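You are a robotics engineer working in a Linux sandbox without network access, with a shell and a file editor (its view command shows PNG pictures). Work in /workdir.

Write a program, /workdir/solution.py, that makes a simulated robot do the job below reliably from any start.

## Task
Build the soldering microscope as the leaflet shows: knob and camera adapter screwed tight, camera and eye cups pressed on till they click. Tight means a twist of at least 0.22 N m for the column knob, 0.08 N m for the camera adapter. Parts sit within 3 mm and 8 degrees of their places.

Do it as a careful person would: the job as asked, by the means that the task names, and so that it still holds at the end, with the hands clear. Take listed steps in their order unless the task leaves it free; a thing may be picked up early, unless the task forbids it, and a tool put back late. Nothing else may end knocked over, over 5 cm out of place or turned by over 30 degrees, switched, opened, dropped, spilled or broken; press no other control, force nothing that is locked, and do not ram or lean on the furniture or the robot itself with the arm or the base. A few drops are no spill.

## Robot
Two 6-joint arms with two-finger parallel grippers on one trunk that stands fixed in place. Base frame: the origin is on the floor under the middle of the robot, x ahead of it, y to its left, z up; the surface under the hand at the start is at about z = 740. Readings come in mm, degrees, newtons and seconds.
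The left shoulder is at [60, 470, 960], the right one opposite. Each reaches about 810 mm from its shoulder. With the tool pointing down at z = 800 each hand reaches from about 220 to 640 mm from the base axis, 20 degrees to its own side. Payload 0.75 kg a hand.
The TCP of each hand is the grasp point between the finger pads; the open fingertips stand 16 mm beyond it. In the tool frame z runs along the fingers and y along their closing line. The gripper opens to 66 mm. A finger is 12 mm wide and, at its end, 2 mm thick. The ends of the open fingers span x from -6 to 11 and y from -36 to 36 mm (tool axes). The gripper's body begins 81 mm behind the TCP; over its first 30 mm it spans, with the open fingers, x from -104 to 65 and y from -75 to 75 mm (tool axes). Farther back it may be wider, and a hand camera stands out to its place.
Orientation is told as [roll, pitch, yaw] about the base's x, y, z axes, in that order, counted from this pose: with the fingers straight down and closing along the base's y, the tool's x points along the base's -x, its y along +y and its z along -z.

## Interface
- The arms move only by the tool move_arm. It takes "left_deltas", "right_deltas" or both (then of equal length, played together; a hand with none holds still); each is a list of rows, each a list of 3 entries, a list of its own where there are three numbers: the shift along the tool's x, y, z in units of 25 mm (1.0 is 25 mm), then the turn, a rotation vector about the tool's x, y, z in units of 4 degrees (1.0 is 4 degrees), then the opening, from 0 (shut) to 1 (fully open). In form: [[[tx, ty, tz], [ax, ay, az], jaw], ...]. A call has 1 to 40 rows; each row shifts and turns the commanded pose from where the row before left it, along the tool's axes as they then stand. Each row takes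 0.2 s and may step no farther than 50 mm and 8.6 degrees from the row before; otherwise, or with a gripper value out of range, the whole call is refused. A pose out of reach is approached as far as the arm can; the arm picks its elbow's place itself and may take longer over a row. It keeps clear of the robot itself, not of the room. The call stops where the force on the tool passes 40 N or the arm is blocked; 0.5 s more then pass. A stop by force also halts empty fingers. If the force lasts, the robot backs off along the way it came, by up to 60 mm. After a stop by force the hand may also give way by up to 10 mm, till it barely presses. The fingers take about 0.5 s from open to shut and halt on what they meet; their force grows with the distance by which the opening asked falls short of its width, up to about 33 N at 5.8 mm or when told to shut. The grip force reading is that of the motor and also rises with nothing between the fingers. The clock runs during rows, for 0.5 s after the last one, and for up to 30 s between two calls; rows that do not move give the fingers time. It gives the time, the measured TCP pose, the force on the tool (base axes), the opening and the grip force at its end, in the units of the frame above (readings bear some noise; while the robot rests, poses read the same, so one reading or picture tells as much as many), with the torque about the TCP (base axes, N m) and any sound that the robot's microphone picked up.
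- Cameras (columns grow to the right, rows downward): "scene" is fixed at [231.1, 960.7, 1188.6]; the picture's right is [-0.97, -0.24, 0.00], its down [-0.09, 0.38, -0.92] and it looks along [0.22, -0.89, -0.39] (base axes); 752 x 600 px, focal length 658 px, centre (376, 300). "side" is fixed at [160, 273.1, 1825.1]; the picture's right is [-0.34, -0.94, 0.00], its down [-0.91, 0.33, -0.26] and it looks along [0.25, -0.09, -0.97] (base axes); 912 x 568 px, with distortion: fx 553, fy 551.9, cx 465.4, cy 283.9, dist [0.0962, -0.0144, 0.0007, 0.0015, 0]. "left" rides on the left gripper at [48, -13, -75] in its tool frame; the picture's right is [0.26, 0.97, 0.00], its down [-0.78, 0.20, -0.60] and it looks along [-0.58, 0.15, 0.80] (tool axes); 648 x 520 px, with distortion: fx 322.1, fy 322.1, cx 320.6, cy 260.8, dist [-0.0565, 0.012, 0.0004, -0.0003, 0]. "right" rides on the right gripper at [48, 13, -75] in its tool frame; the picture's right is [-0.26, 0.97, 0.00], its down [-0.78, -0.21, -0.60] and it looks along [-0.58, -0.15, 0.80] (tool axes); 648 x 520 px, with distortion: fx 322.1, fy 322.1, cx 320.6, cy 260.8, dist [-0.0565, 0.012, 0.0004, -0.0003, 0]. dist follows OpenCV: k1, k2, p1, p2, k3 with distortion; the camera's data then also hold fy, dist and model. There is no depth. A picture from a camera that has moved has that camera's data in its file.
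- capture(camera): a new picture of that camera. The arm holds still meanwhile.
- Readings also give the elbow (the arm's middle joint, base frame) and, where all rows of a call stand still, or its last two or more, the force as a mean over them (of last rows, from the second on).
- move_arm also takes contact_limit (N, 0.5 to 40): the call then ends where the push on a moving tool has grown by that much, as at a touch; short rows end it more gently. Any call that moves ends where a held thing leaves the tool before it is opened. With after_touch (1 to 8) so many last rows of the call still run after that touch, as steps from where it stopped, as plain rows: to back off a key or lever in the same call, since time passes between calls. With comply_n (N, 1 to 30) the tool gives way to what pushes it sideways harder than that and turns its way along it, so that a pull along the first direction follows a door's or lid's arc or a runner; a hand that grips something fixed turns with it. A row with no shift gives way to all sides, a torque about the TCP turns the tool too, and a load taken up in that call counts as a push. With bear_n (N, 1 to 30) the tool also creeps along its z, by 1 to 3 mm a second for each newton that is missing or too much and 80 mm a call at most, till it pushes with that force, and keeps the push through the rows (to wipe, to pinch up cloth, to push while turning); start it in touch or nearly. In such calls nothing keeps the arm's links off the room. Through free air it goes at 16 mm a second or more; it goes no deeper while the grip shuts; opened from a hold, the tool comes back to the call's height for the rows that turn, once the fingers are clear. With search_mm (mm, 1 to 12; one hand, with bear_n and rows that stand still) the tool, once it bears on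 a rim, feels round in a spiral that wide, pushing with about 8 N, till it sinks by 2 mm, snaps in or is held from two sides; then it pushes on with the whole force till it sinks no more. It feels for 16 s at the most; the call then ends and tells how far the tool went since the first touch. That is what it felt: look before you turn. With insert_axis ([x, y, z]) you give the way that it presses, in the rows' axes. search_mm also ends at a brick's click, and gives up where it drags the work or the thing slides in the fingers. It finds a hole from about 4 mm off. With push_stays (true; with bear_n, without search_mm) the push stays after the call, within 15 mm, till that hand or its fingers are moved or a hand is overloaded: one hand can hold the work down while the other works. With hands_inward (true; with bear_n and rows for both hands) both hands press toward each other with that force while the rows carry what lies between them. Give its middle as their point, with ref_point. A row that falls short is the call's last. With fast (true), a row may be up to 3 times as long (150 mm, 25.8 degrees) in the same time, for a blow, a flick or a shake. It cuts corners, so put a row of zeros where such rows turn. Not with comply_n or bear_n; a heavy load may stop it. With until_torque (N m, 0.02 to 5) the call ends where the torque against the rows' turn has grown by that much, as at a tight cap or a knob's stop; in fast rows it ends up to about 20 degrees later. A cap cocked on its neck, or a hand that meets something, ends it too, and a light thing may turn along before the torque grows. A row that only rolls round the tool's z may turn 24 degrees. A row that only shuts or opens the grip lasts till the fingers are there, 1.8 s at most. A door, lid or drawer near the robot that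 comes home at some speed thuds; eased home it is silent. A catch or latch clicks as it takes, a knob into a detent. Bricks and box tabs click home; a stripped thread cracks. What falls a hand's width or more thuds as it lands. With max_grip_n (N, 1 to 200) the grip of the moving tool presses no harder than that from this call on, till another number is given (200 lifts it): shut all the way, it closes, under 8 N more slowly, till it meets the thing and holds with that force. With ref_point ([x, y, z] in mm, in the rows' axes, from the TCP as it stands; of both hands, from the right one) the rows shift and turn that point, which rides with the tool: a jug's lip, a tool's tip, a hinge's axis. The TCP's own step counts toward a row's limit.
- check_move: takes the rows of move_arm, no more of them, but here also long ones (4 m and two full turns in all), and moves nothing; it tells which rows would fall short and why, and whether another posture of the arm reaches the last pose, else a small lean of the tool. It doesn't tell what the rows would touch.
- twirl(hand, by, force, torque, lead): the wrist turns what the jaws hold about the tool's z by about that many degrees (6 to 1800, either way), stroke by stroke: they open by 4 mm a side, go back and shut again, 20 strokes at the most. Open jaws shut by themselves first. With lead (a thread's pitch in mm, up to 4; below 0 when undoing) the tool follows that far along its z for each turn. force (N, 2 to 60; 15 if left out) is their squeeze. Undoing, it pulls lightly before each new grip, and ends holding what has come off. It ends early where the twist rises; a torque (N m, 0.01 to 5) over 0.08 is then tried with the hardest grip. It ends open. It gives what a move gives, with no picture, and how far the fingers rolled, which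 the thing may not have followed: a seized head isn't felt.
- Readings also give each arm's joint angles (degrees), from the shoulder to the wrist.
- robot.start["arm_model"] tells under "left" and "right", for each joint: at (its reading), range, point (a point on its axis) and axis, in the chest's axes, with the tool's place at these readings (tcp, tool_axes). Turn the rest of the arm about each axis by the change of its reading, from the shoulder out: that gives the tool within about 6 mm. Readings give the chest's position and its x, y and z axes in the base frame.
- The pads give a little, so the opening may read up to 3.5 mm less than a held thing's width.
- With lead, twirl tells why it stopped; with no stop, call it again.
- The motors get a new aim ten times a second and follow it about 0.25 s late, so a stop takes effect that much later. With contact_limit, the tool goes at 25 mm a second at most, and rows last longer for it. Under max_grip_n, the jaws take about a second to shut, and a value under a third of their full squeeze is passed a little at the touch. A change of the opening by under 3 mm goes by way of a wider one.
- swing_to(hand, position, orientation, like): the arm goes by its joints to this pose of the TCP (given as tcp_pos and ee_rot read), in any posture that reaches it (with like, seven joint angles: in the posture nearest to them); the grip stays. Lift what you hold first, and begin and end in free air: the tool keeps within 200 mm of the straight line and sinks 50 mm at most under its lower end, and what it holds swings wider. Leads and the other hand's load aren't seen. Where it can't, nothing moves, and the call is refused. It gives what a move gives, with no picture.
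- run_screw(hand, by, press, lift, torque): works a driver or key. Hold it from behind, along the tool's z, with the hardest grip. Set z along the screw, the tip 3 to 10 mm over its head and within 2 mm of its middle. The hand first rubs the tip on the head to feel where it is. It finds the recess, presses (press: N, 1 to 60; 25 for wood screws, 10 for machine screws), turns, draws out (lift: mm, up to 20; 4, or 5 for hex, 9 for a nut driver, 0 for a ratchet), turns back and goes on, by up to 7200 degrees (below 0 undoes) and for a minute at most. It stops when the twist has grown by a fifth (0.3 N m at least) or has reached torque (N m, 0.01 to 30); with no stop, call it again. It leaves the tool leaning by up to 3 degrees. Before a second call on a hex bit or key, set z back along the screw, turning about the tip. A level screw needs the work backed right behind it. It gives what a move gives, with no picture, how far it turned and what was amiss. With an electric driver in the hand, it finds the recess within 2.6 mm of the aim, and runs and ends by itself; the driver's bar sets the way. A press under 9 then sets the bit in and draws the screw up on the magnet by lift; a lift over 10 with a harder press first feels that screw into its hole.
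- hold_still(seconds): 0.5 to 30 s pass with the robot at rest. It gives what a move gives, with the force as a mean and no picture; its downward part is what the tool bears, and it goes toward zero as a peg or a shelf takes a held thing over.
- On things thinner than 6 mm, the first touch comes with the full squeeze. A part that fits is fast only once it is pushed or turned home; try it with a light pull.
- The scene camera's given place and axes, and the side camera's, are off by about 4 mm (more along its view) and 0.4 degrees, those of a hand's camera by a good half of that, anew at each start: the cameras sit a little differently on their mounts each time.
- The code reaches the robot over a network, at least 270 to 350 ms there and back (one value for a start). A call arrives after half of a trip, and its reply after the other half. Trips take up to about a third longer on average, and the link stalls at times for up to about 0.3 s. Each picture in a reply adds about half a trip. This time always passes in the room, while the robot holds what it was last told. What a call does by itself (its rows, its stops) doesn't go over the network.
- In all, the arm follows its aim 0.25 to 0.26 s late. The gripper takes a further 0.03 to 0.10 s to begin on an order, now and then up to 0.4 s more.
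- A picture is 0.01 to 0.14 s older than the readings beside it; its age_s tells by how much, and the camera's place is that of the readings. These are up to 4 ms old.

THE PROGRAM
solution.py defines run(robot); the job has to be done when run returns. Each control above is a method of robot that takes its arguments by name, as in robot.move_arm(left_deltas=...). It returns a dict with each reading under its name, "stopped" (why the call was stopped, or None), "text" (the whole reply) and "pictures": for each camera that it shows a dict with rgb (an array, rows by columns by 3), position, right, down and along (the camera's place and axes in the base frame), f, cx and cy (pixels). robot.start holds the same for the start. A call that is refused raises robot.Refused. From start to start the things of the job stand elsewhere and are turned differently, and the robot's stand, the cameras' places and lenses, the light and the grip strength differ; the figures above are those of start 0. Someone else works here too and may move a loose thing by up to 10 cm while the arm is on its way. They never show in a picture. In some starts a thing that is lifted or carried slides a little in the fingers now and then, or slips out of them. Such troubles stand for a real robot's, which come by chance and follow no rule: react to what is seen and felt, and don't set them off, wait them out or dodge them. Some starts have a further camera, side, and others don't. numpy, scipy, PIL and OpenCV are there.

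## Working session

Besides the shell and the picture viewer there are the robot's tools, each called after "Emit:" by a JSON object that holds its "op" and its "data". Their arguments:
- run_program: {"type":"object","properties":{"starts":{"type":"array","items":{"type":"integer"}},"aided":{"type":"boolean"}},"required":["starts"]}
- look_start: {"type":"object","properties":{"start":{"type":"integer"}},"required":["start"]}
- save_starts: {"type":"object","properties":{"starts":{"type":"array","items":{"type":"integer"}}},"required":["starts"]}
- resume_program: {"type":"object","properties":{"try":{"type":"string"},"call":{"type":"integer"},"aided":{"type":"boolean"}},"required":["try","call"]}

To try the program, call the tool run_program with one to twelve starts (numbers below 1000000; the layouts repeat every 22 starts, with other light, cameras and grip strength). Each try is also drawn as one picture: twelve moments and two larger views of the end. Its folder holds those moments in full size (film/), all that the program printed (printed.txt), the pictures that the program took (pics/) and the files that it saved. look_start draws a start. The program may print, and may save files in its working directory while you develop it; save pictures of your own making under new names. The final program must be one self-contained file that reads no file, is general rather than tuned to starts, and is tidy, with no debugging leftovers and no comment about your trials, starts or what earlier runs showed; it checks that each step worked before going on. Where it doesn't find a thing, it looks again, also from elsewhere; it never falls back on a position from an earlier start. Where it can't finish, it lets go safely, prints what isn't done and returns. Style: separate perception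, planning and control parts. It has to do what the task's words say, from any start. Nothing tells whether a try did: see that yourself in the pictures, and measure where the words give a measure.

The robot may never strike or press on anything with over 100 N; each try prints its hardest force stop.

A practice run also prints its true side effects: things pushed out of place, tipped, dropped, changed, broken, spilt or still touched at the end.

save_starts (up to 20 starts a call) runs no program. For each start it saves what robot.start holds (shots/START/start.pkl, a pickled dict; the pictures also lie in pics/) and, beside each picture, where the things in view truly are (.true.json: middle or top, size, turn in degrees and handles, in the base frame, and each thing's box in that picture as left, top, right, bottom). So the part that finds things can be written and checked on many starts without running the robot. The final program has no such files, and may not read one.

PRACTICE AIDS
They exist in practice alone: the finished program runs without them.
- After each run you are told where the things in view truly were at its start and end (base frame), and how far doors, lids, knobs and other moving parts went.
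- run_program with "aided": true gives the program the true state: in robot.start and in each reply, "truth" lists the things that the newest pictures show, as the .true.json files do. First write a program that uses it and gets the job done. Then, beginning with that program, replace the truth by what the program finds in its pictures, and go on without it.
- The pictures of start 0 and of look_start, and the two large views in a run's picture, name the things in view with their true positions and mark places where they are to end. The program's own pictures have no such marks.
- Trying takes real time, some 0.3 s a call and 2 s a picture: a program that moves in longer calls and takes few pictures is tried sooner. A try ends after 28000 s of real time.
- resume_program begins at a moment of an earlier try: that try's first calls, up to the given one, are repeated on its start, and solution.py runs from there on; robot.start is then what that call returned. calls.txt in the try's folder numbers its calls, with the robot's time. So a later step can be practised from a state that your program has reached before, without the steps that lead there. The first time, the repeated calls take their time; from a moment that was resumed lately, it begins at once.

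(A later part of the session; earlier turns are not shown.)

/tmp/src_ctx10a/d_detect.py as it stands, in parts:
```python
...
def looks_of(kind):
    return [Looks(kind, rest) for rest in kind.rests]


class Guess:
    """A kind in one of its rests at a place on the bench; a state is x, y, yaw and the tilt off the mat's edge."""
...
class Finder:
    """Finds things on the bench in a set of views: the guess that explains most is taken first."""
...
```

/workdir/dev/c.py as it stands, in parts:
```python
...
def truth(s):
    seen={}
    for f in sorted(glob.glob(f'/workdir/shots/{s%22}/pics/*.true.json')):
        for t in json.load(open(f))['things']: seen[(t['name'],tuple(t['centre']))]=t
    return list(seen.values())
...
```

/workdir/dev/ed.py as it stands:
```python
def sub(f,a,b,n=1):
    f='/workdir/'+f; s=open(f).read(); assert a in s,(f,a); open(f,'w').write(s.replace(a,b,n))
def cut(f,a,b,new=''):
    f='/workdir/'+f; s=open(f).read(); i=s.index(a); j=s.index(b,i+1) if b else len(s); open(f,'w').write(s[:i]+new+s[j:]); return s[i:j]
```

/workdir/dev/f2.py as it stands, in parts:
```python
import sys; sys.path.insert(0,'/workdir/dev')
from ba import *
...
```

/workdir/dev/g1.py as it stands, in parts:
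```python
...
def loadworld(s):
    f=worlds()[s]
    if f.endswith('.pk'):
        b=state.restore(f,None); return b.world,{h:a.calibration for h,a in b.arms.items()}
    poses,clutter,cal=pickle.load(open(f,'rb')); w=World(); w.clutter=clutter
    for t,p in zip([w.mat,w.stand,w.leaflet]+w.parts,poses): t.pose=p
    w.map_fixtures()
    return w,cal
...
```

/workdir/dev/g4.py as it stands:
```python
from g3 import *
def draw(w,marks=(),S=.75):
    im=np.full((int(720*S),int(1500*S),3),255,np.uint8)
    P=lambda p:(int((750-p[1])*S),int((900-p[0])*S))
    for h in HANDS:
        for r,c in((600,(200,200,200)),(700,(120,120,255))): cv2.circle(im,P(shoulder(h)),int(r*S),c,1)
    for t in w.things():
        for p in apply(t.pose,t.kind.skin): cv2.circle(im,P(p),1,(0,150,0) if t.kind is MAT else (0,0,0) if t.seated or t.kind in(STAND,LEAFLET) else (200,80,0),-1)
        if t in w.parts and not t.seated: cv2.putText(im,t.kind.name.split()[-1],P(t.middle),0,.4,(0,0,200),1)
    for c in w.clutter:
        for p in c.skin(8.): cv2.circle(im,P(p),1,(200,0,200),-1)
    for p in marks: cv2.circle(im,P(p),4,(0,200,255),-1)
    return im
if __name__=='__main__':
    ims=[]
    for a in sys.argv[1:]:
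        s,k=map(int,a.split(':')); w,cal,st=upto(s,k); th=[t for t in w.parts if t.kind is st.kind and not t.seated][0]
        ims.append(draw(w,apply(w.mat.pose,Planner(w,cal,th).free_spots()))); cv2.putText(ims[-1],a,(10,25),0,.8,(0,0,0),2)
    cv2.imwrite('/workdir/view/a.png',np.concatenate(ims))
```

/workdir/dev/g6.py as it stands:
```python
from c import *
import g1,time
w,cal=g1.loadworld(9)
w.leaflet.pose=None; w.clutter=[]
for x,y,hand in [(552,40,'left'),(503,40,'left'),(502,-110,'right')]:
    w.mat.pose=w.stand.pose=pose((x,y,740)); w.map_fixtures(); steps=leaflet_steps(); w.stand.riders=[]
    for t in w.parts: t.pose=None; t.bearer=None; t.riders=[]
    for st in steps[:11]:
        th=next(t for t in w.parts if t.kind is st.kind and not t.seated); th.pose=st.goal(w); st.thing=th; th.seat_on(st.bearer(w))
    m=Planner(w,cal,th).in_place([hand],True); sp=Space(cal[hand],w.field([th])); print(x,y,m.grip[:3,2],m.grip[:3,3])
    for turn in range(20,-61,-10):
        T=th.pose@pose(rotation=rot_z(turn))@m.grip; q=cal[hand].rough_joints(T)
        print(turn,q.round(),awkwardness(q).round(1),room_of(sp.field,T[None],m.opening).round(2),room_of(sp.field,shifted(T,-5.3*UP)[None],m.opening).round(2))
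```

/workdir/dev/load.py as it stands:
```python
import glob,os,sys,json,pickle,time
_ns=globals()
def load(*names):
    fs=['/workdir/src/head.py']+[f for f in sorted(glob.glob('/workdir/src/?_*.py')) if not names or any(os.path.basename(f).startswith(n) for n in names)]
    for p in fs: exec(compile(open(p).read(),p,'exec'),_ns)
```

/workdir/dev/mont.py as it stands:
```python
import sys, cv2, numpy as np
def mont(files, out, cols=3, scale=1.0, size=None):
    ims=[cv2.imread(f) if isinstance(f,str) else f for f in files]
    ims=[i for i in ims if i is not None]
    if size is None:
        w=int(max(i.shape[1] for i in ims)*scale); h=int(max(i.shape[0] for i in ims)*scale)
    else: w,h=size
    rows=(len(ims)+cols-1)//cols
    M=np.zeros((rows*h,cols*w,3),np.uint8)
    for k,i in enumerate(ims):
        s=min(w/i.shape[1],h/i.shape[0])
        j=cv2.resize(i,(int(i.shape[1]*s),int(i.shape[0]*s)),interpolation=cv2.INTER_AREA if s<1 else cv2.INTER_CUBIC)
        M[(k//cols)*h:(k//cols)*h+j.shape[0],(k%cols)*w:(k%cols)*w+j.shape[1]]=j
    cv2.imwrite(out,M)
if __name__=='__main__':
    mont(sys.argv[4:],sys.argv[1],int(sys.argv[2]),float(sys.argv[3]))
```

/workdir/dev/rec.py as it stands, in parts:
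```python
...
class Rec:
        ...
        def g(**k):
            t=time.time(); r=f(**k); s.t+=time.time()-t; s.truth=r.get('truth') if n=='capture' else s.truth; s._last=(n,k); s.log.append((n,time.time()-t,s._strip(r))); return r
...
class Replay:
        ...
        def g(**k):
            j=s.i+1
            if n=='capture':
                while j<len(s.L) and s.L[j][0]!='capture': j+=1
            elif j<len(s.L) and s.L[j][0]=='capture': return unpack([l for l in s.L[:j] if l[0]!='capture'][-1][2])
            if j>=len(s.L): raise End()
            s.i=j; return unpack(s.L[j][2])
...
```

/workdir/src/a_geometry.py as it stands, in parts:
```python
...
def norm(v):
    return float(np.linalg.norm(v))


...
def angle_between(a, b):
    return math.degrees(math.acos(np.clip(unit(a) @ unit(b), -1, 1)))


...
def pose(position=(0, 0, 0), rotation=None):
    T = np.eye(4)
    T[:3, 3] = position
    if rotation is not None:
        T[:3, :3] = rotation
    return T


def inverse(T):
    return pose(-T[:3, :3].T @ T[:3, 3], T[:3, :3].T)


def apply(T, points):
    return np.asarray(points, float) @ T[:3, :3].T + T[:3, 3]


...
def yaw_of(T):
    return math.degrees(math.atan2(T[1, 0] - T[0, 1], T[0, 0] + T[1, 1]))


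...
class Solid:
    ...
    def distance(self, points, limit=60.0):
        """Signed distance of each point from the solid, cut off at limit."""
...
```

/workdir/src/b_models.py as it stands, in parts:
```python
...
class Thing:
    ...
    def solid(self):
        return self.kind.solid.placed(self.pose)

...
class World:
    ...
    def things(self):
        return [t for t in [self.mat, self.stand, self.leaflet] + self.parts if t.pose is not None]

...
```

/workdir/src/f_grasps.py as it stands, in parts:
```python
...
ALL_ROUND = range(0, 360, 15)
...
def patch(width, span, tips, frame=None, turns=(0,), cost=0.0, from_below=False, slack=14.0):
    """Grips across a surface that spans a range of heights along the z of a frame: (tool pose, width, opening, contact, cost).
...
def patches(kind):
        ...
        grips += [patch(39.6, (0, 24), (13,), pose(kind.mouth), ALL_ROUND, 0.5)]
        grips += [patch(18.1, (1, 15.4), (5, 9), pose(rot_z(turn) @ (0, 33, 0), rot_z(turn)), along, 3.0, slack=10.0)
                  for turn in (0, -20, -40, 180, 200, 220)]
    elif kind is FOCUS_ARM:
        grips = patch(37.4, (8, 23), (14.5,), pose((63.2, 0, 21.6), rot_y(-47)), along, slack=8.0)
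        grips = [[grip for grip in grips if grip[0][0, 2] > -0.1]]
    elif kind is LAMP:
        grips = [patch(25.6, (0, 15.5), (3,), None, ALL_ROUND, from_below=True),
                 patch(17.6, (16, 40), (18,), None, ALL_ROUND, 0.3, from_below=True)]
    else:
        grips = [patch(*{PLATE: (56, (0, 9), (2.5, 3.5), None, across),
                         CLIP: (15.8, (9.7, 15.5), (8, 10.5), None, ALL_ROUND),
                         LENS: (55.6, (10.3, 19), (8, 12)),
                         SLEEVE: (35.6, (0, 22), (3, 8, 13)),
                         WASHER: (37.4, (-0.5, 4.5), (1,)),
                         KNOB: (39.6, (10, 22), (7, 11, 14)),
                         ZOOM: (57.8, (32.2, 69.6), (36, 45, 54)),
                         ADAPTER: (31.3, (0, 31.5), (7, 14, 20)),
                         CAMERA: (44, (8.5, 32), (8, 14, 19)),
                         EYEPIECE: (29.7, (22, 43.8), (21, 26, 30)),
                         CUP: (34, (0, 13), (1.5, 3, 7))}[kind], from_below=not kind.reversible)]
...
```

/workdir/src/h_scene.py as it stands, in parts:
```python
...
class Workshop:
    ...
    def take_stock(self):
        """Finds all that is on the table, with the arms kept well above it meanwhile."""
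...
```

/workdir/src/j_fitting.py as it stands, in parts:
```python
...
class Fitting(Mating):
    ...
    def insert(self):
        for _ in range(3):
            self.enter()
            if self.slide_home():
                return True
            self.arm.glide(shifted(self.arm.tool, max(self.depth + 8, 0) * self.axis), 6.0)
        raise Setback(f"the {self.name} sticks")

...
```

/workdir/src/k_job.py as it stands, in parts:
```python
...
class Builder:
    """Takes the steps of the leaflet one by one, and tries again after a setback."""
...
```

```bash
cd /workdir && cat src/d_detect.py; ls runs | awk -F_ '{print $1}' | uniq -c | tail -12; head -c 600 runs/027_start0/notes.txt
```

```text
# ======================================================================================
# Perception: finding the mat and the parts
# ======================================================================================


def is_green(colours):
    r, g, b = np.moveaxis(colours, -1, 0)
    return (g > 1.35 * r) & (g > 1.03 * b) & (g < 1.7 * b) & (g > 45)


def table_grid(spacing, z):
    """Points over the part of the table that the arms can reach: (x, y, 3)."""
    x, y = np.meshgrid(np.arange(190, 900, spacing), np.arange(-880, 760, spacing), indexing="ij")
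    return np.stack([x, y, np.full(x.shape, z)], -1).astype(float)


def find_mat(views):
    """Pose of the mat, and so of the stand on it, from the green in some views; None if there is too little."""
    spacing = 5.0
    grid = table_grid(spacing, TABLE_Z + MAT_TOP)
    votes = np.zeros(grid.shape[:2], np.float32)
    for view in views:
        uv = view.project(grid)
        colours = sample(view.image, uv)
        votes += view.inside(uv) * np.where(is_green(colours), 1.0, -1.0 * (colours.sum(-1) > 300))
    axis = np.arange(-450, 451, spacing)
    around = np.stack(np.meshgrid(axis, axis, indexing="ij"), -1)
    best = (40000 / spacing ** 2, None)
    for yaw in np.arange(-40, 40.1, 2):
        x, y = np.moveaxis(around @ rot_z(yaw)[:2, :2], -1, 0)
        shape = (x > MAT_X[0]) & (x < MAT_X[1]) & (np.abs(y) < MAT_Y) & ~((x > -87) & (x < 131) & (np.abs(y) < 84))
        score = cv2.filter2D(votes, -1, shape.astype(np.float32), borderType=cv2.BORDER_CONSTANT)
        if score.max() > best[0]:
            best = (score.max(), pose(grid.reshape(-1, 3)[score.argmax()] - MAT_TOP * UP, rot_z(yaw)))
    return best[1]


GROUND, DARK, PALE, BLUISH, YELLOWISH, REDDISH, PURPLISH, ODD = PAINTS = range(8)
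PAINT_OF = {GREEN: GROUND, WOOD: GROUND, BROWN: GROUND, BLACK: DARK, GLASS: DARK, NAVY: DARK, WHITE: PALE,
            BLUE: BLUISH, YELLOW: YELLOWISH, BRASS: YELLOWISH, RED: REDDISH}
# Mean and deviation of the logarithms of brightness, of red over green and of red over blue.
SHADES = ((GROUND, (4.76, -0.59, -0.44), (0.24, 0.06, 0.05)), (GROUND, (5.10, 0.03, 0.11), (0.22, 0.03, 0.022)),
          (DARK, (3.98, -0.03, -0.09), (0.25, 0.06, 0.06)), (DARK, (3.40, -0.28, -0.20), (0.40, 0.22, 0.18)),
          (PALE, (5.48, 0.00, 0.00), (0.15, 0.03, 0.025)), (PALE, (4.90, -0.08, -0.04), (0.28, 0.08, 0.06)),
          (BLUISH, (4.40, -0.65, -1.20), (0.45, 0.16, 0.20)), (YELLOWISH, (4.30, 0.00, 0.85), (0.50, 0.25, 0.25)),
          (YELLOWISH, (4.60, 0.27, 1.50), (0.45, 0.14, 0.35)), (REDDISH, (4.40, 0.85, 0.95), (0.40, 0.22, 0.22)),
          (PURPLISH, (4.20, 0.35, -0.40), (0.45, 0.15, 0.15)), (ODD, (4.40, -0.20, -0.10), (1.20, 1.50, 1.50)))


def paint_shares(colours):
    """The probability of each paint (first axis) for each colour."""
    r, g, b = (np.log(channel + 8, dtype=np.float32) for channel in np.moveaxis(colours, -1, 0))
    features, shares = ((r + g + b) / 3, r - g, r - b), np.zeros((len(PAINTS),) + r.shape, np.float32)
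    for paint, means, deviations in SHADES:
        distance = sum(((feature - mean) / deviation) ** 2 for feature, mean, deviation in zip(features, means, deviations))
        shares[paint] += np.exp(-0.5 * np.minimum(distance, 60)) / math.prod(deviations)
    return shares / shares.sum(0)


def paints_hit(solid, piece, normal):
    """The paint that rays met on a solid; that of mirrors is odd."""
    on_top = np.einsum("ni,ni->n", normal, solid.frames[piece, :3, 2]) > 0.9
    tops, sides = (np.array([PAINT_OF.get(tuple(colour), ODD) for colour in colours]) for colours in (solid.tops, solid.sides))
    return np.where(on_top, tops[piece], sides[piece])


class Evidence:
    """What each place of a view says for or against a yet unknown thing of each paint being there.

    Votes lie on a pinhole grid of half the picture's resolution; what is known to be there, on one of a quarter.
    """

    def __init__(self, view, world, without=()):
        self.view, self.focal, self.half = view, view.focal[0] / 2, (view.size * 0.135).astype(int) * 2
        x, y = np.meshgrid(*(np.arange(-half, half) + 0.5 for half in self.half))
        rays = np.stack([x, y, np.full(x.shape, self.focal)], -1) @ view.pose[:3, :3].T
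        uv = view.project(view.eye + rays)
        colours = sample(cv2.GaussianBlur(view.image, (3, 3), 0.7), uv)
        self.rays = unit(rays[::2, ::2] + rays[1::2, 1::2]).astype(np.float32)
        blocked = np.isfinite(view.blocked_depth(self.rays.reshape(-1, 3))).reshape(self.rays.shape[:2])
        blocked = cv2.dilate((blocked | ~view.inside(uv[::2, ::2], 1)).astype(np.uint8), np.ones((3, 3)))
        self.depth = np.where(blocked, 0, np.inf).astype(np.float32)
        x, y, _ = np.moveaxis(apply(inverse(world.mat.pose), view.eye + self.rays * (
            (TABLE_Z - view.eye[2]) / np.minimum(self.rays[..., 2:], -1e-3))), -1, 0)
        on_bench = (x > BENCH_X[0]) & (x < BENCH_X[1]) & (np.abs(y) < BENCH_Y) & (self.depth > 0)
        self.known = np.repeat(~on_bench[None], len(PAINTS), 0)
        self.known[GROUND], self.known[ODD], self.shares = True, False, None
        for thing in world.things():
            if thing is not world.mat and thing not in without:
                self.explain(thing.solid, thing is world.leaflet)
        for solid in world.clutter:
            self.explain(solid)
        bare = on_bench & np.isinf(self.depth)
        expected = np.where((ground_height(x, y) > 0)[bare, None], GREEN, WOOD)
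        gain = np.median(colours[::2, ::2][bare] / expected, 0) if bare.sum() > 300 else view.gain
        self.shares = (paint_shares(colours / gain) * 100).astype(np.uint8)
        self.votes = np.zeros((len(PAINTS), 2 * self.half[1] + 1, 2 * self.half[0]), np.int8)
        self.count_votes(0, len(self.depth))

    def count_votes(self, first, last):
        known = self.known[:, first:last].repeat(2, 1).repeat(2, 2)
        shares = self.shares[:, 2 * first:2 * last].astype(np.float32)
        against = shares * (known * np.float32(0.9) + np.float32(0.35))
        votes = shares * ~known - (against.sum(0) - against)
        votes[ODD] = np.maximum(votes[PALE], 0.45 * votes[DARK])
        self.votes[:, 2 * first:2 * last] = votes

    def explain(self, solid, patterned=False):
        """Takes in that a solid is there: it hides what lies behind it, and its paints say nothing new."""
        centre = solid.frames[:, :3, 3].mean(0)
        radius = (np.linalg.norm(solid.frames[:, :3, 3] - centre, axis=1) + solid.reach).max()
        towards = (centre - self.view.eye).astype(np.float32)
        near = self.rays @ towards > math.sqrt(max(towards @ towards - radius ** 2, 0))
        if not near.any():
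            return
        depth, piece, normal = solid.cast(self.view.eye, self.rays[near].astype(float))
        self.depth[near] = np.minimum(self.depth[near], depth * (self.rays[near] @ self.view.pose[:3, 2]))
        paints, shown = paints_hit(solid, piece, normal), np.zeros(near.shape, np.uint8)
        for paint in PAINTS[DARK:ODD]:
            shown[near] = (patterned | (paints == ODD) | (paints == paint)) & (piece >= 0)
            self.known[paint] |= cv2.dilate(shown, np.ones((3, 3))) > 0
        if self.shares is not None:
            rows = np.nonzero(near.any(1))[0]
            self.count_votes(max(rows[0] - 1, 0), min(rows[-1] + 2, len(near)))

    def cells(self, x, y, z):
        """Cells of the votes for points in the camera's frame; hidden points get a cell without votes, -1."""
        scale = np.float32(self.focal) / np.maximum(z, 1)
        column, row = (np.clip(p * scale + np.float32(half), 0, 2 * half - 1).astype(np.int32) for p, half in zip((x, y), self.half))
        shown = (z < self.depth.take((row >> 1) * int(self.half[0]) + (column >> 1))) & (z > 20)
        return (row * int(2 * self.half[0]) + column + 1) * shown - 1

    def cells_at(self, points):
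        T = inverse(self.view.pose).astype(np.float32)
        return self.cells(*(T[:3, :3] @ points.reshape(-1, 3).T.astype(np.float32) + T[:3, 3:])).reshape(points.shape[:-1])

    def weight(self, points):
        """How much the view counts at some places: it goes with the pixels that a thing there covers."""
        return np.minimum((self.focal * 2 / np.linalg.norm(points - self.view.eye, axis=-1)) ** 2, 2.0)


class Looks:
    """How a kind at rest looks from above: for each direction, visible points, their paints and the area they fill.

    Mirrors that face the ground look like it, and are left out.
    """

    def __init__(self, kind, rest, count=90):
        self.kind, self.rest = kind, rest
        self.turns_matter = not (kind.is_round and abs(rest[2, 2]) > 0.99)
        self.directions = np.array([rot_z(137.5 * k) @ [math.sqrt(1 - z * z), 0, z] for k, z in enumerate(np.linspace(0.99, 0.2, 40))])
        centred = pose(-rest @ kind.middle, rest)
        solid, skin = kind.solid.placed(centred), apply(centred, kind.skin)
        cloud, points, paints, areas = np.c_[np.arange(600) / 600, np.arange(600) * 0.618034 % 1], [], [], []
        for direction in self.directions:
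            axes, eye = swing(UP, direction)[:, :2], direction * 8 * kind.radius
            low, size = (skin @ axes).min(0), np.ptp(skin @ axes, axis=0)
            rays = unit((low + cloud * size) @ axes.T - eye)
            depth, piece, normal = solid.cast(eye, rays)
            paint, reflected = paints_hit(solid, piece, normal), 2 * (normal @ direction) * normal[:, 2] - direction[2]
            hits = np.nonzero((piece >= 0) & ((paint != ODD) | (reflected > -0.1)))[0]
            chosen = hits[np.linspace(0, len(hits) - 1, count).astype(int)]
            points.append((eye + rays[chosen] * depth[chosen, None]).T)
            paints.append(paint[chosen])
            areas.append(size.prod() * len(hits) / len(cloud))
        self.points, self.paints, self.areas = np.array(points, np.float32), np.array(paints), np.array(areas)
        self.feet = skin[np.argsort(skin[:, 2])[:len(skin) // 2:math.ceil(len(skin) / 500)]]

    def facing(self, directions):
        return (directions @ self.directions.T).argmax(-1)


@functools.cache
def looks_of(kind):
    return [Looks(kind, rest) for rest in kind.rests]


class Guess:
    """A kind in one of its rests at a place on the bench; a state is x, y, yaw and the tilt off the mat's edge."""

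    def __init__(self, looks, state, score=0.0, lift=0.0):
        self.looks, self.kind, self.state, self.score, self.lift = looks, looks.kind, np.array(state, float), score, lift
        self.refined, self.age, self.share = False, -1, 0.0
        self.fitted, self.support = None, 1.0

    @property
    def worth(self):
        return self.score * min(max(self.support - 0.3, 0.0) / 0.6, 1.0)

    def placements(self, states):
        """Middles and axes, in the mat's frame, of the thing set down in some states."""
        x, y = self.state[:2]
        beyond = (MAT_X[0] - x, x - MAT_X[1], -MAT_Y - y, y - MAT_Y)
        edge = ((0, -1, 0), (0, 1, 0), (1, 0, 0), (-1, 0, 0))[int(np.argmax(beyond))]
        upright = turns_about(UP, states[:, 2])
        feet = self.looks.feet @ upright.transpose(0, 2, 1)
        astride = np.ptp(ground_height(feet[..., 0] * 1.1 + states[:, :1], feet[..., 1] * 1.1 + states[:, 1:2]), axis=1) > 0
        axes = turns_about(edge, np.clip(states[:, 3], 0, 32) * astride * (max(beyond) > -0.4 * self.kind.radius)) @ upright
        feet = self.looks.feet @ axes.transpose(0, 2, 1)
        floor = ground_height(feet[..., 0] * 0.97 + states[:, :1], feet[..., 1] * 0.97 + states[:, 1:2])
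        return np.c_[states[:, :2], (floor - feet[..., 2]).max(1) + self.lift], axes

    def pose_in(self, mat):
        middles, axes = self.placements(self.state[None])
        return mat @ pose(middles[0], axes[0] @ self.looks.rest) @ pose(-self.kind.middle)

    def rate(self, states, evidence, mat):
        """The area that the thing explains in each state, summed over the views, and the most that it could."""
        looks, (middles, axes) = self.looks, self.placements(states)
        middles, axes = apply(mat, middles), mat[:3, :3] @ axes
        total, most = np.zeros(len(states)), np.zeros(len(states))
        for sight in evidence:
            T, facing = inverse(sight.view.pose), looks.facing(np.einsum("ni,nij->nj", sight.view.eye - middles, axes))
            points = (T[:3, :3] @ axes).astype(np.float32) @ looks.points[facing] + apply(T, middles)[..., None].astype(np.float32)
            cells = sight.cells(*points.transpose(1, 0, 2))
            weight = looks.areas[facing] * sight.weight(middles.mean(0))
            total += weight * sight.votes.take(cells + looks.paints[facing] * sight.votes[0].size).sum(1) / cells.shape[1] / 100
            most += weight * (cells >= 0).mean(1)
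        return total, most

    def refine(self, evidence, mat, wander, first, rounds=7):
        """Searches round the state, at first among `first` states spread by `wander`."""
        random = np.random.default_rng(1)
        wander = np.array(wander, float) * [1, 1, self.looks.turns_matter, 1]
        states = np.r_[self.state[None], self.state + random.uniform(-1, 1, (first, 4)) * wander]
        states[1::3, 2] += 180 * (wander[2] > 0 and self.kind is not LEAFLET)
        steps = np.minimum(wander * 0.6, [25, 25, 12, 7])
        for round_ in range(rounds):
            scores, most = self.rate(states, evidence, mat)
            order = np.argsort(-scores)
            best = states[order[:max(2, 10 - 2 * round_)]]
            states = np.r_[best, best[np.arange(48) % len(best)] + random.normal(size=(48, 4)) * steps * 0.72 ** round_]
        self.state, self.score, self.share, self.refined = best[0], scores[order[0]], scores[order[0]] / (most[order[0]] + 1), True


class Finder:
    """Finds things on the bench in a set of views: the guess that explains most is taken first."""

    CELL, LEVELS, LEAST_SHARE, LEAST_SUPPORT = 5.0, 17, 0.15, 0.5

    def __init__(self, views, world, without=()):
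        self.world, self.mat = world, world.mat.pose
        self.evidence = [Evidence(view, world, without) for view in views]
        self.xs, self.ys = np.arange(BENCH_X[0] - 70, 420, self.CELL), np.arange(-BENCH_Y - 70, BENCH_Y + 70, self.CELL)

    def near(self, place, radius):
        """The views that show something round a place of the bench from close enough."""
        ring = apply(self.mat, np.array([(*place, ground_height(*place) + 15)]) + radius * corners((-1, 0, 1), (-1, 0, 1), (0,)))
        shown = [(sight.weight(ring[4]), sight) for sight in self.evidence if (sight.cells_at(ring) >= 0).any()]
        shown.sort(key=lambda entry: -entry[0])
        return [sight for weight, sight in shown[:12] if weight > 0.15 * shown[0][0]]

    def best_views(self, thing, count):
        points = apply(thing.pose, thing.kind.skin[::7])
        sights = sorted(self.evidence, key=lambda sight: -(sight.cells_at(points) >= 0).mean() ** 2 * sight.weight(thing.middle))
        return [sight.view for sight in sights[:count]]

    def volume(self, levels, columns=None):
        """Summed votes, in tenths, for each paint in the cells over the bench: (x, y, level, paint)."""
        x, y = np.meshgrid(self.xs, self.ys, indexing="ij")
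        columns = np.ones(x.shape, bool) if columns is None else columns
        floor = np.stack([x, y, ground_height(x, y)], -1)[columns]
        points = apply(self.mat, floor[:, None] + np.outer(np.arange(levels) + 0.5, UP * self.CELL)).astype(np.float32)
        summed = np.zeros(points.shape[:2] + (len(PAINTS),), np.float32)
        for sight in self.evidence:
            weight = sight.weight(points[:, 0]).astype(np.float32) / 100
            shown = np.nonzero((sight.cells_at(points[:, [0, -1]]) >= 0).any(1) & (weight > 0.002))[0]
            votes = sight.votes.reshape(len(PAINTS), -1).T.copy()
            summed[shown] += votes.take(sight.cells_at(points[shown]), 0) * weight[shown, None, None]
        votes = np.full(x.shape + summed.shape[1:], -15, np.int8)
        votes[columns] = np.clip(summed * 10, -15, 127)
        return votes

    def accept(self, solid, patterned=False):
        for sight in self.evidence:
            sight.explain(solid, patterned)

    def find_leaflet(self):
        guess, fits = Guess(Looks(LEAFLET, np.eye(3), 300), (380, 0, 0, 0)), []
        for wander in ((130, 420, 45, 0), (40, 40, 30, 0)):
            guess.refine(self.evidence, self.mat, wander, 120, 5)
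        if guess.share > self.LEAST_SHARE:
            for change in ((0, 0, 0, 0), (-15, 0, 8, 0), (-15, 0, -8, 0)):
                leaflet = Thing(LEAFLET, Guess(guess.looks, guess.state + change).pose_in(self.mat), spread((12, 12, 0), (0, 0, 4)))
                fit = Fit(self.best_views(leaflet, 8), [leaflet], self.world).run(rough=False)
                fits.append((fit.support(leaflet), len(fits), leaflet.pose))
            self.world.leaflet.pose = max(fits)[2]
            self.accept(self.world.leaflet.solid, True)

    def find_cloths(self):
        """Wide yellow or purple patches become clutter."""
        votes = self.volume(3)[:, :, 2]
        for paint in (YELLOWISH, PURPLISH):
            patches = cv2.morphologyEx((votes[..., paint] > 0).astype(np.uint8), cv2.MORPH_CLOSE, np.ones((3, 3)))
            count, labels, stats, _ = cv2.connectedComponentsWithStats(cv2.morphologyEx(patches, cv2.MORPH_OPEN, np.ones((3, 3))))
            for label in range(1, count):
                if stats[label, cv2.CC_STAT_AREA] * self.CELL ** 2 > 5000:
                    rows, columns = np.nonzero(labels == label)
                    strips = [(self.xs[rows[rows // 3 == k]], self.ys[columns[rows // 3 == k]]) for k in np.unique(rows // 3)]
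                    boxes = [box((x.min() - 3, x.max() + 3), (y.min() - 3, y.max() + 3), (0, 20), YELLOW) for x, y in strips]
                    self.world.clutter.append(Solid.of(sum(boxes, [])).placed(self.mat))
                    self.accept(self.world.clutter[-1])

    def first_guesses(self, kinds):
        """Places where each kind, in each of its rests, roughly agrees with the votes over the bench."""
        x, y = np.meshgrid(self.xs, self.ys, indexing="ij")
        filled = (self.volume(3)[..., DARK:PURPLISH].max((2, 3)) > 0).astype(np.uint8)
        votes = self.volume(self.LEVELS, cv2.dilate(filled, np.ones((7, 7))) > 0)
        seeds = (cv2.dilate(filled, np.ones((7, 7))) > 0) & (x > BENCH_X[0]) & (x < 350) & (np.abs(y) < BENCH_Y)
        strides = np.array(votes.strides) // votes.itemsize
        origins, guesses = np.argwhere(seeds) @ strides[:2], []
        for looks in itertools.chain(*map(looks_of, kinds)):
            facing = looks.facing(np.array([(0, 0, 1), (0.6, 0, 0.8), (-0.3, 0.52, 0.8), (-0.3, -0.52, 0.8)]))
            points, paints = np.hstack(looks.points[facing, :, ::6]).T, looks.paints[facing, ::6].ravel()
            for lift in (0.0, WASHER_PROPS)[:1 + (looks.kind is WASHER)]:
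                scores, yaws, by_yaw = np.full(x.shape, -1e9, np.float32), np.zeros(x.shape), []
                for yaw in range(0, 360 if looks.turns_matter else 1, 15):
                    cells = np.rint((points @ rot_z(yaw).T + (lift - looks.feet[0, 2]) * UP) / self.CELL - UP / 2).astype(int)
                    cells[:, 2] = np.clip(cells[:, 2], 0, self.LEVELS - 1)
                    found = votes.take((cells @ strides[:3] + paints)[:, None] + origins, mode="clip")
                    by_yaw.append(found.sum(0, dtype=np.int16) / (10 * len(found)))
                scores[seeds], yaws[seeds] = np.max(by_yaw, 0), 15 * np.argmax(by_yaw, 0)
                peaks = (scores > 0.0) & (scores >= cv2.dilate(scores, np.ones((7, 7))))
                guesses += [Guess(looks, (x[i, j], y[i, j], yaws[i, j], 0), (1.5 * scores[i, j] + 0.5) * looks.areas[facing].mean(), lift)
                            for i, j in np.argwhere(peaks)]
        return guesses

    def rate(self, guess, age):
        sights, guess.age = self.near(guess.state[:2], 0.6 * guess.kind.radius), age
        if guess.refined:
            guess.refine(sights, self.mat, (0, 0, 0, 0), 0, 1)
        else:
            guess.refine(sights, self.mat, (7, 7, 15, 25), 70)

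    def fit(self, guess):
        """Fits a guess to the edges in the views that show it best."""
        thing = Thing(guess.kind, guess.pose_in(self.mat), spread((2, 2, 0.7), (3, 3, 5)))
        if is_level(thing, self.mat):
            thing.cov = spread((2, 2, 0.4), (0.5, 0.5, 5))
        guess.support = Fit(self.best_views(thing, 4), [thing], self.world).run(rough=False).support(thing)
        guess.fitted = thing.pose

    def find(self, things):
        """Gives a pose to as many of the things as can be found; returns for each of those its guess."""
        missing, found = list(things), {}
        guesses = self.first_guesses(dict.fromkeys(thing.kind for thing in things))
        while guesses and missing:
            best = max(guesses, key=lambda guess: guess.worth)
            if best.age < len(found):
                self.rate(best, len(found))
            elif best.fitted is None:
                self.fit(best)
            else:
                thing = next(thing for thing in missing if thing.kind is best.kind)
                thing.pose, found[thing] = best.fitted, best
                missing.remove(thing)
                self.accept(thing.solid)
                kinds, covered = {thing.kind for thing in missing}, apply(inverse(self.mat) @ thing.pose, thing.kind.skin)
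                guesses = [g for g in guesses if g.kind in kinds and norm(g.state[:2] - best.state[:2]) > 12
                           and np.abs(covered[:, :2] - g.state[:2]).sum(1).min() > 7]
            if best in guesses and (best.share < self.LEAST_SHARE or best.support < self.LEAST_SUPPORT):
                guesses.remove(best)
        return found
      8 012
      4 020
      2 021
      4 022
      1 023
      1 024
      1 025
      1 026
      4 027
     12 028
     12 029
58 == ring light left True 50.0
61 inspect T(  2 -1 -0)[227/260 bg 401/441] focus arm [157 158] stage plate [0 0] stage clip [0 0]
64 inspect T(  2 -1 -0)[208/260 bg 89/89 | 232/260 bg 246/283]
65 in (-0.3 -0.6 -0.1)
66 shut 39.6 38.0
68 held T(  1 -0 -0)[208/260 bg 213/234] (1.0 0.6 -1.3 0.5 -0.2 0.8)
70 above T(  2 -1 -2)[216/260 bg 71/87] (-1.4 0.7 22.3) h 115.1 (1.0 -0.2 -0.1) F (11.0 -6.9 0.4)  
74 hover T(  1 -0  0)[206/260 bg 60/87 | 122/167 bg 216/284] (-1.7 -2.5 19.3) h 112.1 (-1.1 -0.0 -1.1) F (1.7 -1.1 2.0)  
77 hover T(  1 -0 -0)[209/260 bg 31/36 | 125/156 bg 220/280] (0.8 1.5 1.8)
```

```bash
cd /workdir && cat > dev/fd.py <<'E'
from c import *
# fd.py RUN [kind] : reruns the finder on the survey of a run, and lists the rival guesses
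run=sys.argv[1]; d='/workdir/runs/'+run; s=int(run.split('start')[1])
os.makedirs('/tmp/fd',exist_ok=True); os.chdir('/tmp/fd')
b=Builder(Replay(d)); L._ns['note']=lambda *a:None
old=Finder.fit
def fit(s,g):
    old(s,g)
    if len(sys.argv)>2 and sys.argv[2] in g.kind.name: print('   ',g.kind.name,apply(g.fitted,g.kind.middle).round(),g.fitted[:3,2],f'score {g.score:.0f} share {g.share:.2f} support {g.support:.2f} worth {g.worth:.0f}')
Finder.fit=fit
t0=time.time(); b.shop.take_stock(); T=truth(s)
for t in b.world.parts:
    if t.pose is None: print('MISSING',t.kind.name); continue
    c=[x for x in T if t.kind.name in x['name']]
    if c and t.kind is not CAMERA:
        x=min(c,key=lambda x:norm(x['centre']-t.middle)); tilt=angle_between(t.pose[:3,2],UP)
        if t.kind.reversible: tilt=min(tilt,180-tilt); x['tilt']=min(x['tilt'],180-x['tilt'])
        if norm(x['centre']-t.middle)>7 or abs(tilt-x['tilt'])>12: print('OFF',t.kind.name,t.middle-x['centre'],round(tilt),x['tilt'])
print(run,'cpu',round(time.time()-t0))
E
python dev/fd.py 027_start0 clip; ls -d runs/02[0-9]_*
```

```text
    stage clip [334. 176. 751.] [-0.13 -0.    0.99] score 2899 share 0.93 support 0.75 worth 2174
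    stage clip [333. 176. 748.] [ 0.06  0.05 -1.  ] score 2831 share 0.93 support 0.63 worth 1538
    stage clip [328. 296. 755.] [ 0.1   0.08 -0.99] score 854 share 0.44 support 0.68 worth 543
    stage clip [344. 270. 758.] [-0.02  0.07  1.  ] score 560 share 0.25 support 0.52 worth 203
    stage clip [343. 270. 750.] [-0.98  0.17 -0.05] score 551 share 0.50 support 0.46 worth 143
OFF stage clip [ 2.11  1.06 -1.77] 173 0
027_start0 cpu 46
runs/020_start34
runs/020_start35
runs/020_start7
runs/020_start9
runs/021_start0
runs/021_start13
runs/022_start0
runs/022_start13
runs/022_start2
runs/022_start7
runs/023_start0
runs/024_start0
runs/025_start0
runs/026_start0
runs/027_start0
runs/027_start2
runs/027_start7
runs/027_start9
runs/028_start10
runs/028_start14
runs/028_start15
runs/028_start17
runs/028_start18
runs/028_start19
runs/028_start4
runs/028_start5
runs/028_start6
runs/028_start7
runs/028_start8
runs/028_start9
runs/029_start10
runs/029_start14
runs/029_start15
runs/029_start17
runs/029_start18
runs/029_start19
runs/029_start4
runs/029_start5
runs/029_start6
runs/029_start7
runs/029_start8
runs/029_start9
```

```bash
cd /workdir && cat > /tmp/e3.py <<'E'
import sys; sys.path.insert(0,'/workdir/dev')
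from ed import *
f='src/d_detect.py'
sub(f,'''        self.fitted, self.support = None, 1.0
''','''        self.fitted, self.support, self.is_rivalled = None, 1.0, False
''')
sub(f,'''        return self.score * min(max(self.support - 0.3, 0.0) / 0.6, 1.0)
''','''        return self.score * min(max(self.support - 0.3, 0.0) / 0.6, 1.0) * (1.0 if self.looks.is_upright else 0.9)

    def rivals(self):
        """Guesses that the same thing lies at the same place in another rest."""
        rivals = [Guess(looks, self.state + (0, 0, turn, 0), self.score, self.lift) for looks in looks_of(self.kind)
                  if looks is not self.looks for turn in range(0, 180 if looks.turns_matter else 1, 30)]
        for guess in (self, *rivals):
            guess.is_rivalled = True
        return rivals
''')
sub(f,'''        self.kind, self.rest = kind, rest
''','''        self.kind, self.rest, self.is_upright = kind, rest, rest[2, 2] > 0.99
''')
sub(f,'''                self.fit(best)
            else:''','''                self.fit(best)
            elif not best.is_rivalled and (best.support < 0.8 or not best.looks.is_upright):
                guesses += best.rivals()
            else:''')
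E
python /tmp/e3.py; python dev/fd.py 027_start0 clip & python dev/fd.py 022_start0 clip; wait; ls -d runs/0[01]* | tr '\n' ' '; ls dev/f1.py; head -30 dev/f2.py
```

```text
    stage clip [334. 176. 751.] [-0.13 -0.    0.99] score 3104 share 0.96 support 0.75 worth 2347
    stage clip [333. 176. 748.] [ 0.05  0.07 -1.  ] score 2847 share 0.93 support 0.62 worth 1369
    stage clip [333. 176. 748.] [ 0.05  0.06 -1.  ] score 2861 share 0.94 support 0.63 worth 1418
    stage clip [333. 176. 748.] [ 0.05  0.06 -1.  ] score 2834 share 0.92 support 0.65 worth 1472
    stage clip [333. 176. 748.] [ 0.05  0.06 -1.  ] score 2828 share 0.94 support 0.64 worth 1444
    stage clip [328. 296. 755.] [ 0.07  0.06 -1.  ] score 792 share 0.41 support 0.66 worth 430
    stage clip [343. 272. 757.] [-0.13  0.01  0.99] score 551 share 0.26 support 0.43 worth 120
    stage clip [342. 269. 750.] [-0.98  0.17 -0.05] score 531 share 0.50 support 0.50 worth 155
    stage clip [342. 311. 755.] [0.98 0.15 0.14] score 503 share 0.53 support 0.41 worth 83
    stage clip [327. 296. 757.] [-0.   -0.03  1.  ] score 1070 share 0.53 support 0.78 worth 860
022_start0 cpu 55
    stage clip [334. 176. 751.] [-0.13 -0.    0.99] score 2899 share 0.93 support 0.75 worth 2174
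    stage clip [333. 176. 748.] [ 0.05  0.04 -1.  ] score 2827 share 0.93 support 0.63 worth 1395
    stage clip [333. 176. 748.] [ 0.05  0.04 -1.  ] score 2846 share 0.94 support 0.65 worth 1474
    stage clip [333. 176. 748.] [ 0.06  0.04 -1.  ] score 2843 share 0.93 support 0.64 worth 1443
    stage clip [333. 176. 748.] [ 0.06  0.04 -1.  ] score 2831 share 0.93 support 0.63 worth 1401
    stage clip [333. 176. 748.] [ 0.05  0.04 -1.  ] score 2819 share 0.93 support 0.65 worth 1495
    stage clip [328. 296. 755.] [ 0.12  0.09 -0.99] score 868 share 0.42 support 0.66 worth 468
    stage clip [344. 270. 758.] [-0.02  0.08  1.  ] score 547 share 0.25 support 0.53 worth 213
    stage clip [342. 270. 750.] [-0.98  0.17 -0.04] score 564 share 0.51 support 0.44 worth 118
    stage clip [345. 270. 751.] [ 0.95 -0.16  0.28] score 542 share 0.48 support 0.43 worth 107
    stage clip [327. 296. 757.] [ 0.01 -0.03  1.  ] score 1075 share 0.50 support 0.78 worth 864
    stage clip [327. 296. 757.] [ 0.01 -0.03  1.  ] score 1078 share 0.50 support 0.77 worth 842
    stage clip [327. 296. 757.] [-0.01 -0.03  1.  ] score 891 share 0.44 support 0.78 worth 714
027_start0 cpu 56
runs/012_start1 runs/012_start11 runs/012_start12 runs/012_start16 runs/012_start20 runs/012_start21 runs/012_start3 runs/012_start8 dev/f1.py
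import sys; sys.path.insert(0,'/workdir/dev')
from ba import *
np.set_printoptions(precision=2,suppress=True,linewidth=200)
def orth(M): u,_,vt=np.linalg.svd(M); return u@vt
N={h:pose((47.7,-12.7*SIDE[h],-74.8),orth(np.array([[0.256*SIDE[h],0.9667,0],[-0.7757,0.2053*SIDE[h],-0.5968],[-0.5769,0.153*SIDE[h],0.8024]]).T)) for h in HANDS}
groups=[]
vs=[]
for n,o in (('070',66.1),('072',45.9),('075',26.1),('077',9.9)):
    v=ldview(f'runs/007_start13/pics/{n}_right.png'); v.o=o; vs.append(v)
groups.append(['right',N['right'].copy(),vs])
for f in sorted(glob.glob('shots/*/start.pkl')):
    s=pickle.load(open(f,'rb'))
    for h in HANDS:
        v=View(s['pictures'][h]); v.o=s[h+'_opening']; v.name=f; groups.append([h,N[h].copy(),[v]])
P=np.array([8.9,0.4,19.6, -0.5,0.1,18.5, -20,6,  22,12.])
def wire(P,o):
    A,B,E,F=P[:3],P[3:6],np.r_[P[6:8],-45],np.r_[P[8:10],-25]
    pts=[];tan=[];ins=[]
    for a,b,t in((A,B,np.linspace(.2,.8,8)),(B,E,np.linspace(.04,1,30)),(A,F,np.linspace(.05,.9,24))):
        pts.append(a+(b-a)*t[:,None]); tan.append(np.tile(unit(b-a),(len(t),1)))
    p=np.concatenate(pts)+[0,o/2,0]; t=np.concatenate(tan); c=np.array([4,o/2+2,5.])
    return np.r_[p,p*[1,-1,1]],np.r_[t,t*[1,-1,1]],np.r_[np.tile(c,(len(p),1)),np.tile(c*[1,-1,1],(len(p),1))]
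class W(Edges):
    def __init__(s,v,P):
        s.points,t,c=wire(P,v.o); s.uv=v.project(s.points); run=unit(v.project(s.points+.2*t)-s.uv); s.normal=run[:,::-1]*[1,-1]
        s.normal*=np.sign(((s.uv-v.project(c))*s.normal).sum(1))[:,None]; s.contrast=np.full((len(s.uv),3),100.); s.sure=np.ones(len(s.uv),bool)
# init F from picture
v=vs[0]; v.pose=nudged(N['right'],np.array([0,-.7,0,0,0,0.]))
from scipy.optimize import least_squares
def tri(obs):
```

```bash
cd /workdir && python dev/g3.py 11:4 20:2 3:2 16:3; python - <<'E'
import sys; sys.path.insert(0,'/workdir/dev')
from g1 import *
for s,name in((11,'lamp'),(20,'clip')):
    w,cal=loadworld(s); print(s,'stand',w.stand.pose[:3,3],yaw_of(w.stand.pose),'leaflet',w.leaflet.pose[:3,3],yaw_of(w.leaflet.pose),len(w.clutter))
    for t in w.parts:
        if name in t.kind.name and t.pose[2,2]<.9:
            print(t.pose.round(2), apply(inverse(w.mat.pose),t.middle))
            print(sorted((round(o.solid.distance(apply(t.pose,t.kind.skin),999).min()),o.kind.name) for o in w.things() if o is not t)[:5])
print([r.round(2) for r in CLIP.rests]); print([r[2].round(2) for r in LAMP.rests])
E
ls shots/11/pics shots/20/pics
```

```text
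11 stand [ 452.01 -108.63  740.  ] 0.027706344672720283 leaflet [718.46  23.88 744.  ] 4.385177110361229 2
[[   0.11   -0.1     0.99  624.22]
 [  -0.99    0.02    0.11 -110.68]
 [  -0.03   -0.99   -0.1   754.23]
 [   0.      0.      0.      1.  ]] [204.95  -1.33  10.98]
[(13, 'mat'), (39, 'leaflet'), (39, 'stand'), (54, 'camera'), (104, 'ring light')]
20 stand [505.5   36.68 740.  ] 0.12109409976427868 leaflet [799.13 116.38 744.  ] 0.007916112950479677 2
[[  0.08   0.16   0.98 679.27]
 [ -0.99  -0.05   0.08 295.84]
 [  0.07  -0.99   0.15 746.06]
 [  0.     0.     0.     1.  ]] [180.95 278.47   6.06]
[(16, 'mat'), (49, 'ring light'), (103, 'leaflet'), (134, 'focus arm'), (177, 'stand')]
[array([[1., 0., 0.],
       [0., 1., 0.],
       [0., 0., 1.]]), array([[ 0.28, -0.96,  0.  ],
       [-0.96, -0.28,  0.  ],
       [-0.  , -0.  , -1.  ]]), array([[ 1.  , -0.06, -0.07],
       [-0.06,  0.1 , -0.99],
       [ 0.07,  0.99,  0.1 ]]), array([[ 1.  ,  0.06, -0.07],
       [ 0.06,  0.1 ,  0.99],
       [ 0.07, -0.99,  0.1 ]])]
[array([0., 0., 1.]), array([-0.04,  1.  , -0.08]), array([-0.04, -1.  , -0.08]), array([0.7 , 0.71, 0.02]), array([ 0.7 , -0.71,  0.02]), array([1.  , 0.07, 0.03]), array([-0.75, -0.64,  0.13]), array([-0.75,  0.64,  0.13]), array([-0.99,  0.08,  0.15])]
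shots/11/pics:
000_left.json
000_left.png
000_left.true.json
000_right.json
000_right.png
000_right.true.json
000_scene.json
000_scene.png
000_scene.true.json
000_side.json
000_side.png
000_side.true.json

shots/20/pics:
000_left.json
000_left.png
000_left.true.json
000_right.json
000_right.png
000_right.true.json
000_scene.json
000_scene.png
000_scene.true.json
000_side.json
000_side.png
000_side.true.jsonTraceback (most recent call last):
  File "/workdir/dev/g3.py", line 14, in <module>
    s,k=map(int,a.split(':')); w,cal,st=upto(s,k)
                                        ~~~~^^^^^
  File "/workdir/dev/g3.py", line 7, in upto
    th.pose=st.goal(w); th.seat_on(st.bearer(w)); st.thing=th
                        ~~~~~~~~~~^^^^^^^^^^^^^^
TypeError: Thing.seat_on() missing 1 required positional argument: 'goal'
```

```bash
cd /workdir && sed -i 's/th.seat_on(st.bearer(w))/th.seat_on(st.bearer(w),th.pose)/' dev/g3.py dev/g5.py dev/g4.py dev/g6.py; python dev/g3.py 11:4 20:2 3:2 16:3; cat dev/g5.py
```

```text
== 11:4 spot lamp [ 657. -110.  751.] axis [ 0.99  0.11 -0.1 ] r [832, 697] grips 2768
   free   source [  0 104] [ inf 0.32] target [299 410] [0.19 0.18] both [0 0]
   fixed  source [0 0] [inf inf] target [151 138] [0.22 0.25] both [0 0]
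   all    source [0 0] [inf inf] target [122 138] [0.26 0.25] both [0 0]
== 20:2 stage clip [686. 316. 746.] axis [0.98 0.08 0.15] r [645, 1004] grips 2087
   free   source [2 0] [1.6 inf] target [337  86] [0.27 1.26] both [0 0]
   fixed  source [0 0] [inf inf] target [204  33] [0.31 1.37] both [0 0]
   all    source [0 0] [inf inf] target [198  28] [0.34 1.37] both [0 0]
== 3:2 stage clip [371. 219. 745.] axis [-0.99 -0.08  0.07] r [399, 756] grips 2087
   free   source [412   0] [0.27  inf] target [  0 266] [ inf 0.27] both [0 0]
   fixed  source [8 0] [1.47  inf] target [  0 135] [ inf 0.31] both [0 0]
   all    source [8 0] [1.47  inf] target [  0 127] [ inf 0.31] both [0 0]
== 16:3 spot lamp [ 694. -395.  754.] axis [ 0.38 -0.91  0.14] r [1073, 639] grips 2768
   free   source [  0 203] [ inf 0.21] target [131 233] [0.54 0.19] both [0 0]
   fixed  source [ 0 46] [ inf 0.88] target [ 28 103] [1.03 0.24] both [0 0]
   all    source [ 0 43] [ inf 0.88] target [28 71] [1.03 0.33] both [0 0]
== 16:3 spot lamp [782. 449. 751.] axis [ 0.98 -0.15 -0.1 ] r [723, 1169] grips 2768
   free   source [83  0] [0.59  inf] target [131 233] [0.54 0.19] both [0 0]
   fixed  source [9 0] [2.12  inf] target [ 28 103] [1.03 0.24] both [0 0]
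   all    source [1 0] [4.6 inf] target [28 71] [1.03 0.33] both [0 0]
# offline: steadying grips, stroke ranges and pokes for each stand position
from c import *
import g1,time
class FA:
    def __init__(s,hand,cal): s.hand,s.calibration=hand,cal; s.hold=None; s.opening=45; s.jaw=0
    tool=Arm.tool; solid=Arm.solid; held=Arm.held
w,cal=g1.loadworld(9)
for t in w.parts: t.is_caught=False
w.leaflet.pose=None; w.clutter=[]
for x,y in [(503,40),(552,40),(502,-60),(551,-112),(502,-110),(451,40),(452,-210),(453,-10),(452,-110),(403,-10)]:
    w.mat.pose=w.stand.pose=pose((x,y,740)); w.map_fixtures(); steps=leaflet_steps(); w.stand.riders=[]
    for t in w.parts: t.pose=None; t.bearer=None; t.riders=[]
    out=f'({x},{y})'; t0=time.time()
    for st in steps:
        th=next(t for t in w.parts if t.kind is st.kind and not t.seated); th.pose=st.goal(w); st.thing=th
        if st.pitch:
            for hand in HANDS:
                m=Planner(w,cal,th).in_place([hand],True)
                if m is None: out+=f' {hand[0]}:-'; continue
                arm=FA(hand,cal[hand]); arm.hold=Hold(th,inverse(m.grip),m.contact); arm.q=cal[hand].joints(th.pose@m.grip)
                s=Strokes(arm,Mating(w,st,th.pose),m.opening); s.find_range(Space(cal[hand],w.field([th]))); out+=f' {st.kind.name[-4:]} {hand[0]} {g1.lean(th.pose@m.grip):.0f} [{s.first},{s.last}]'
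                if st.on is not None:
                    for share in (1,.7,.4,0):
                        h=Planner(w,cal,st.on.thing,further=s.sweep(share)).in_place([OTHER[hand]])
                        if h is not None: break
                    if h is None: out+=' NOHOLD'; continue
                    T=st.on.thing.pose@h.grip; s.find_range(Space(cal[hand],w.field([th],[arm_solid(h.hand,cal[h.hand].rough_joints(T),T,h.width)])))
                    out+=f' hold{share} w{h.width:.0f} {g1.lean(T):.0f} [{s.first},{s.last}]'
        th.seat_on(st.bearer(w),th.pose)
    out+='\n      '
    for st in steps:
        if st.kind in POKES:
            for turn in (1,-1):
                m=Planner(w,cal,st.thing).poke(turn); out+=f' {st.kind.name[:4]}{turn:+d} '+('NONE' if m is None else f'{m.hand[0]} {g1.lean(st.thing.pose@m.grip):.0f} {-(st.thing.pose@m.grip)[:3,2]@m.lift:.1f}')
    print(out,round(time.time()-t0))
```

```bash
cd /workdir && cat > /tmp/e4.py <<'E'
import sys; sys.path.insert(0,'/workdir/dev')
from ed import *
f='src/f_grasps.py'
sub(f,'''                 patch(17.6, (16, 40), (18,), None, ALL_ROUND, 0.3, from_below=True)]
''','''                 patch(17.6, (16, 40), (18,), None, ALL_ROUND, 0.3, from_below=True),
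                 patch(19.8, (-13, 13), (-8, 2), pose(*LAMP_HEAD.values()), (75, 90, 105, 255, 270, 285), 2.0, from_below=True)]
    elif kind is CLIP:
        grips = [patch(15.8, (9.7, 15.5), (8, 10.5), None, ALL_ROUND, from_below=True),
                 patch(15.8, (9.7, 15.5), (2, 5), None, (75, 90, 105, 255, 270, 285), 1.0, from_below=True, slack=9.0)]
''')
sub(f,'''                         CLIP: (15.8, (9.7, 15.5), (8, 10.5), None, ALL_ROUND),
''','')
E
python /tmp/e4.py; python dev/g3.py 11:4 20:2 3:2 16:3
```

```text
== 11:4 spot lamp [ 657. -110.  751.] axis [ 0.99  0.11 -0.1 ] r [832, 697] grips 2768
   free   source [  0 104] [ inf 0.32] target [299 410] [0.19 0.18] both [0 0]
   fixed  source [0 0] [inf inf] target [151 138] [0.22 0.25] both [0 0]
   all    source [0 0] [inf inf] target [122 138] [0.26 0.25] both [0 0]
== 20:2 stage clip [686. 316. 746.] axis [0.98 0.08 0.15] r [645, 1004] grips 2206
   free   source [15  0] [1.51  inf] target [344  86] [0.27 1.26] both [0 0]
   fixed  source [13  0] [1.8 inf] target [211  33] [0.31 1.37] both [0 0]
   all    source [10  0] [2.52  inf] target [205  28] [0.34 1.37] both [0 0]
== 3:2 stage clip [371. 219. 745.] axis [-0.99 -0.08  0.07] r [399, 756] grips 2206
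   free   source [454   0] [0.27  inf] target [  0 266] [ inf 0.27] both [0 0]
   fixed  source [31  0] [1.47  inf] target [  0 135] [ inf 0.31] both [0 0]
   all    source [31  0] [1.47  inf] target [  0 127] [ inf 0.31] both [0 0]
== 16:3 spot lamp [ 694. -395.  754.] axis [ 0.38 -0.91  0.14] r [1073, 639] grips 2768
   free   source [  0 203] [ inf 0.21] target [131 233] [0.54 0.19] both [0 0]
   fixed  source [ 0 46] [ inf 0.88] target [ 28 103] [1.03 0.24] both [0 0]
   all    source [ 0 43] [ inf 0.88] target [28 71] [1.03 0.33] both [0 0]
== 16:3 spot lamp [782. 449. 751.] axis [ 0.98 -0.15 -0.1 ] r [723, 1169] grips 2768
   free   source [83  0] [0.59  inf] target [131 233] [0.54 0.19] both [0 0]
   fixed  source [9 0] [2.12  inf] target [ 28 103] [1.03 0.24] both [0 0]
   all    source [1 0] [4.6 inf] target [28 71] [1.03 0.33] both [0 0]
```

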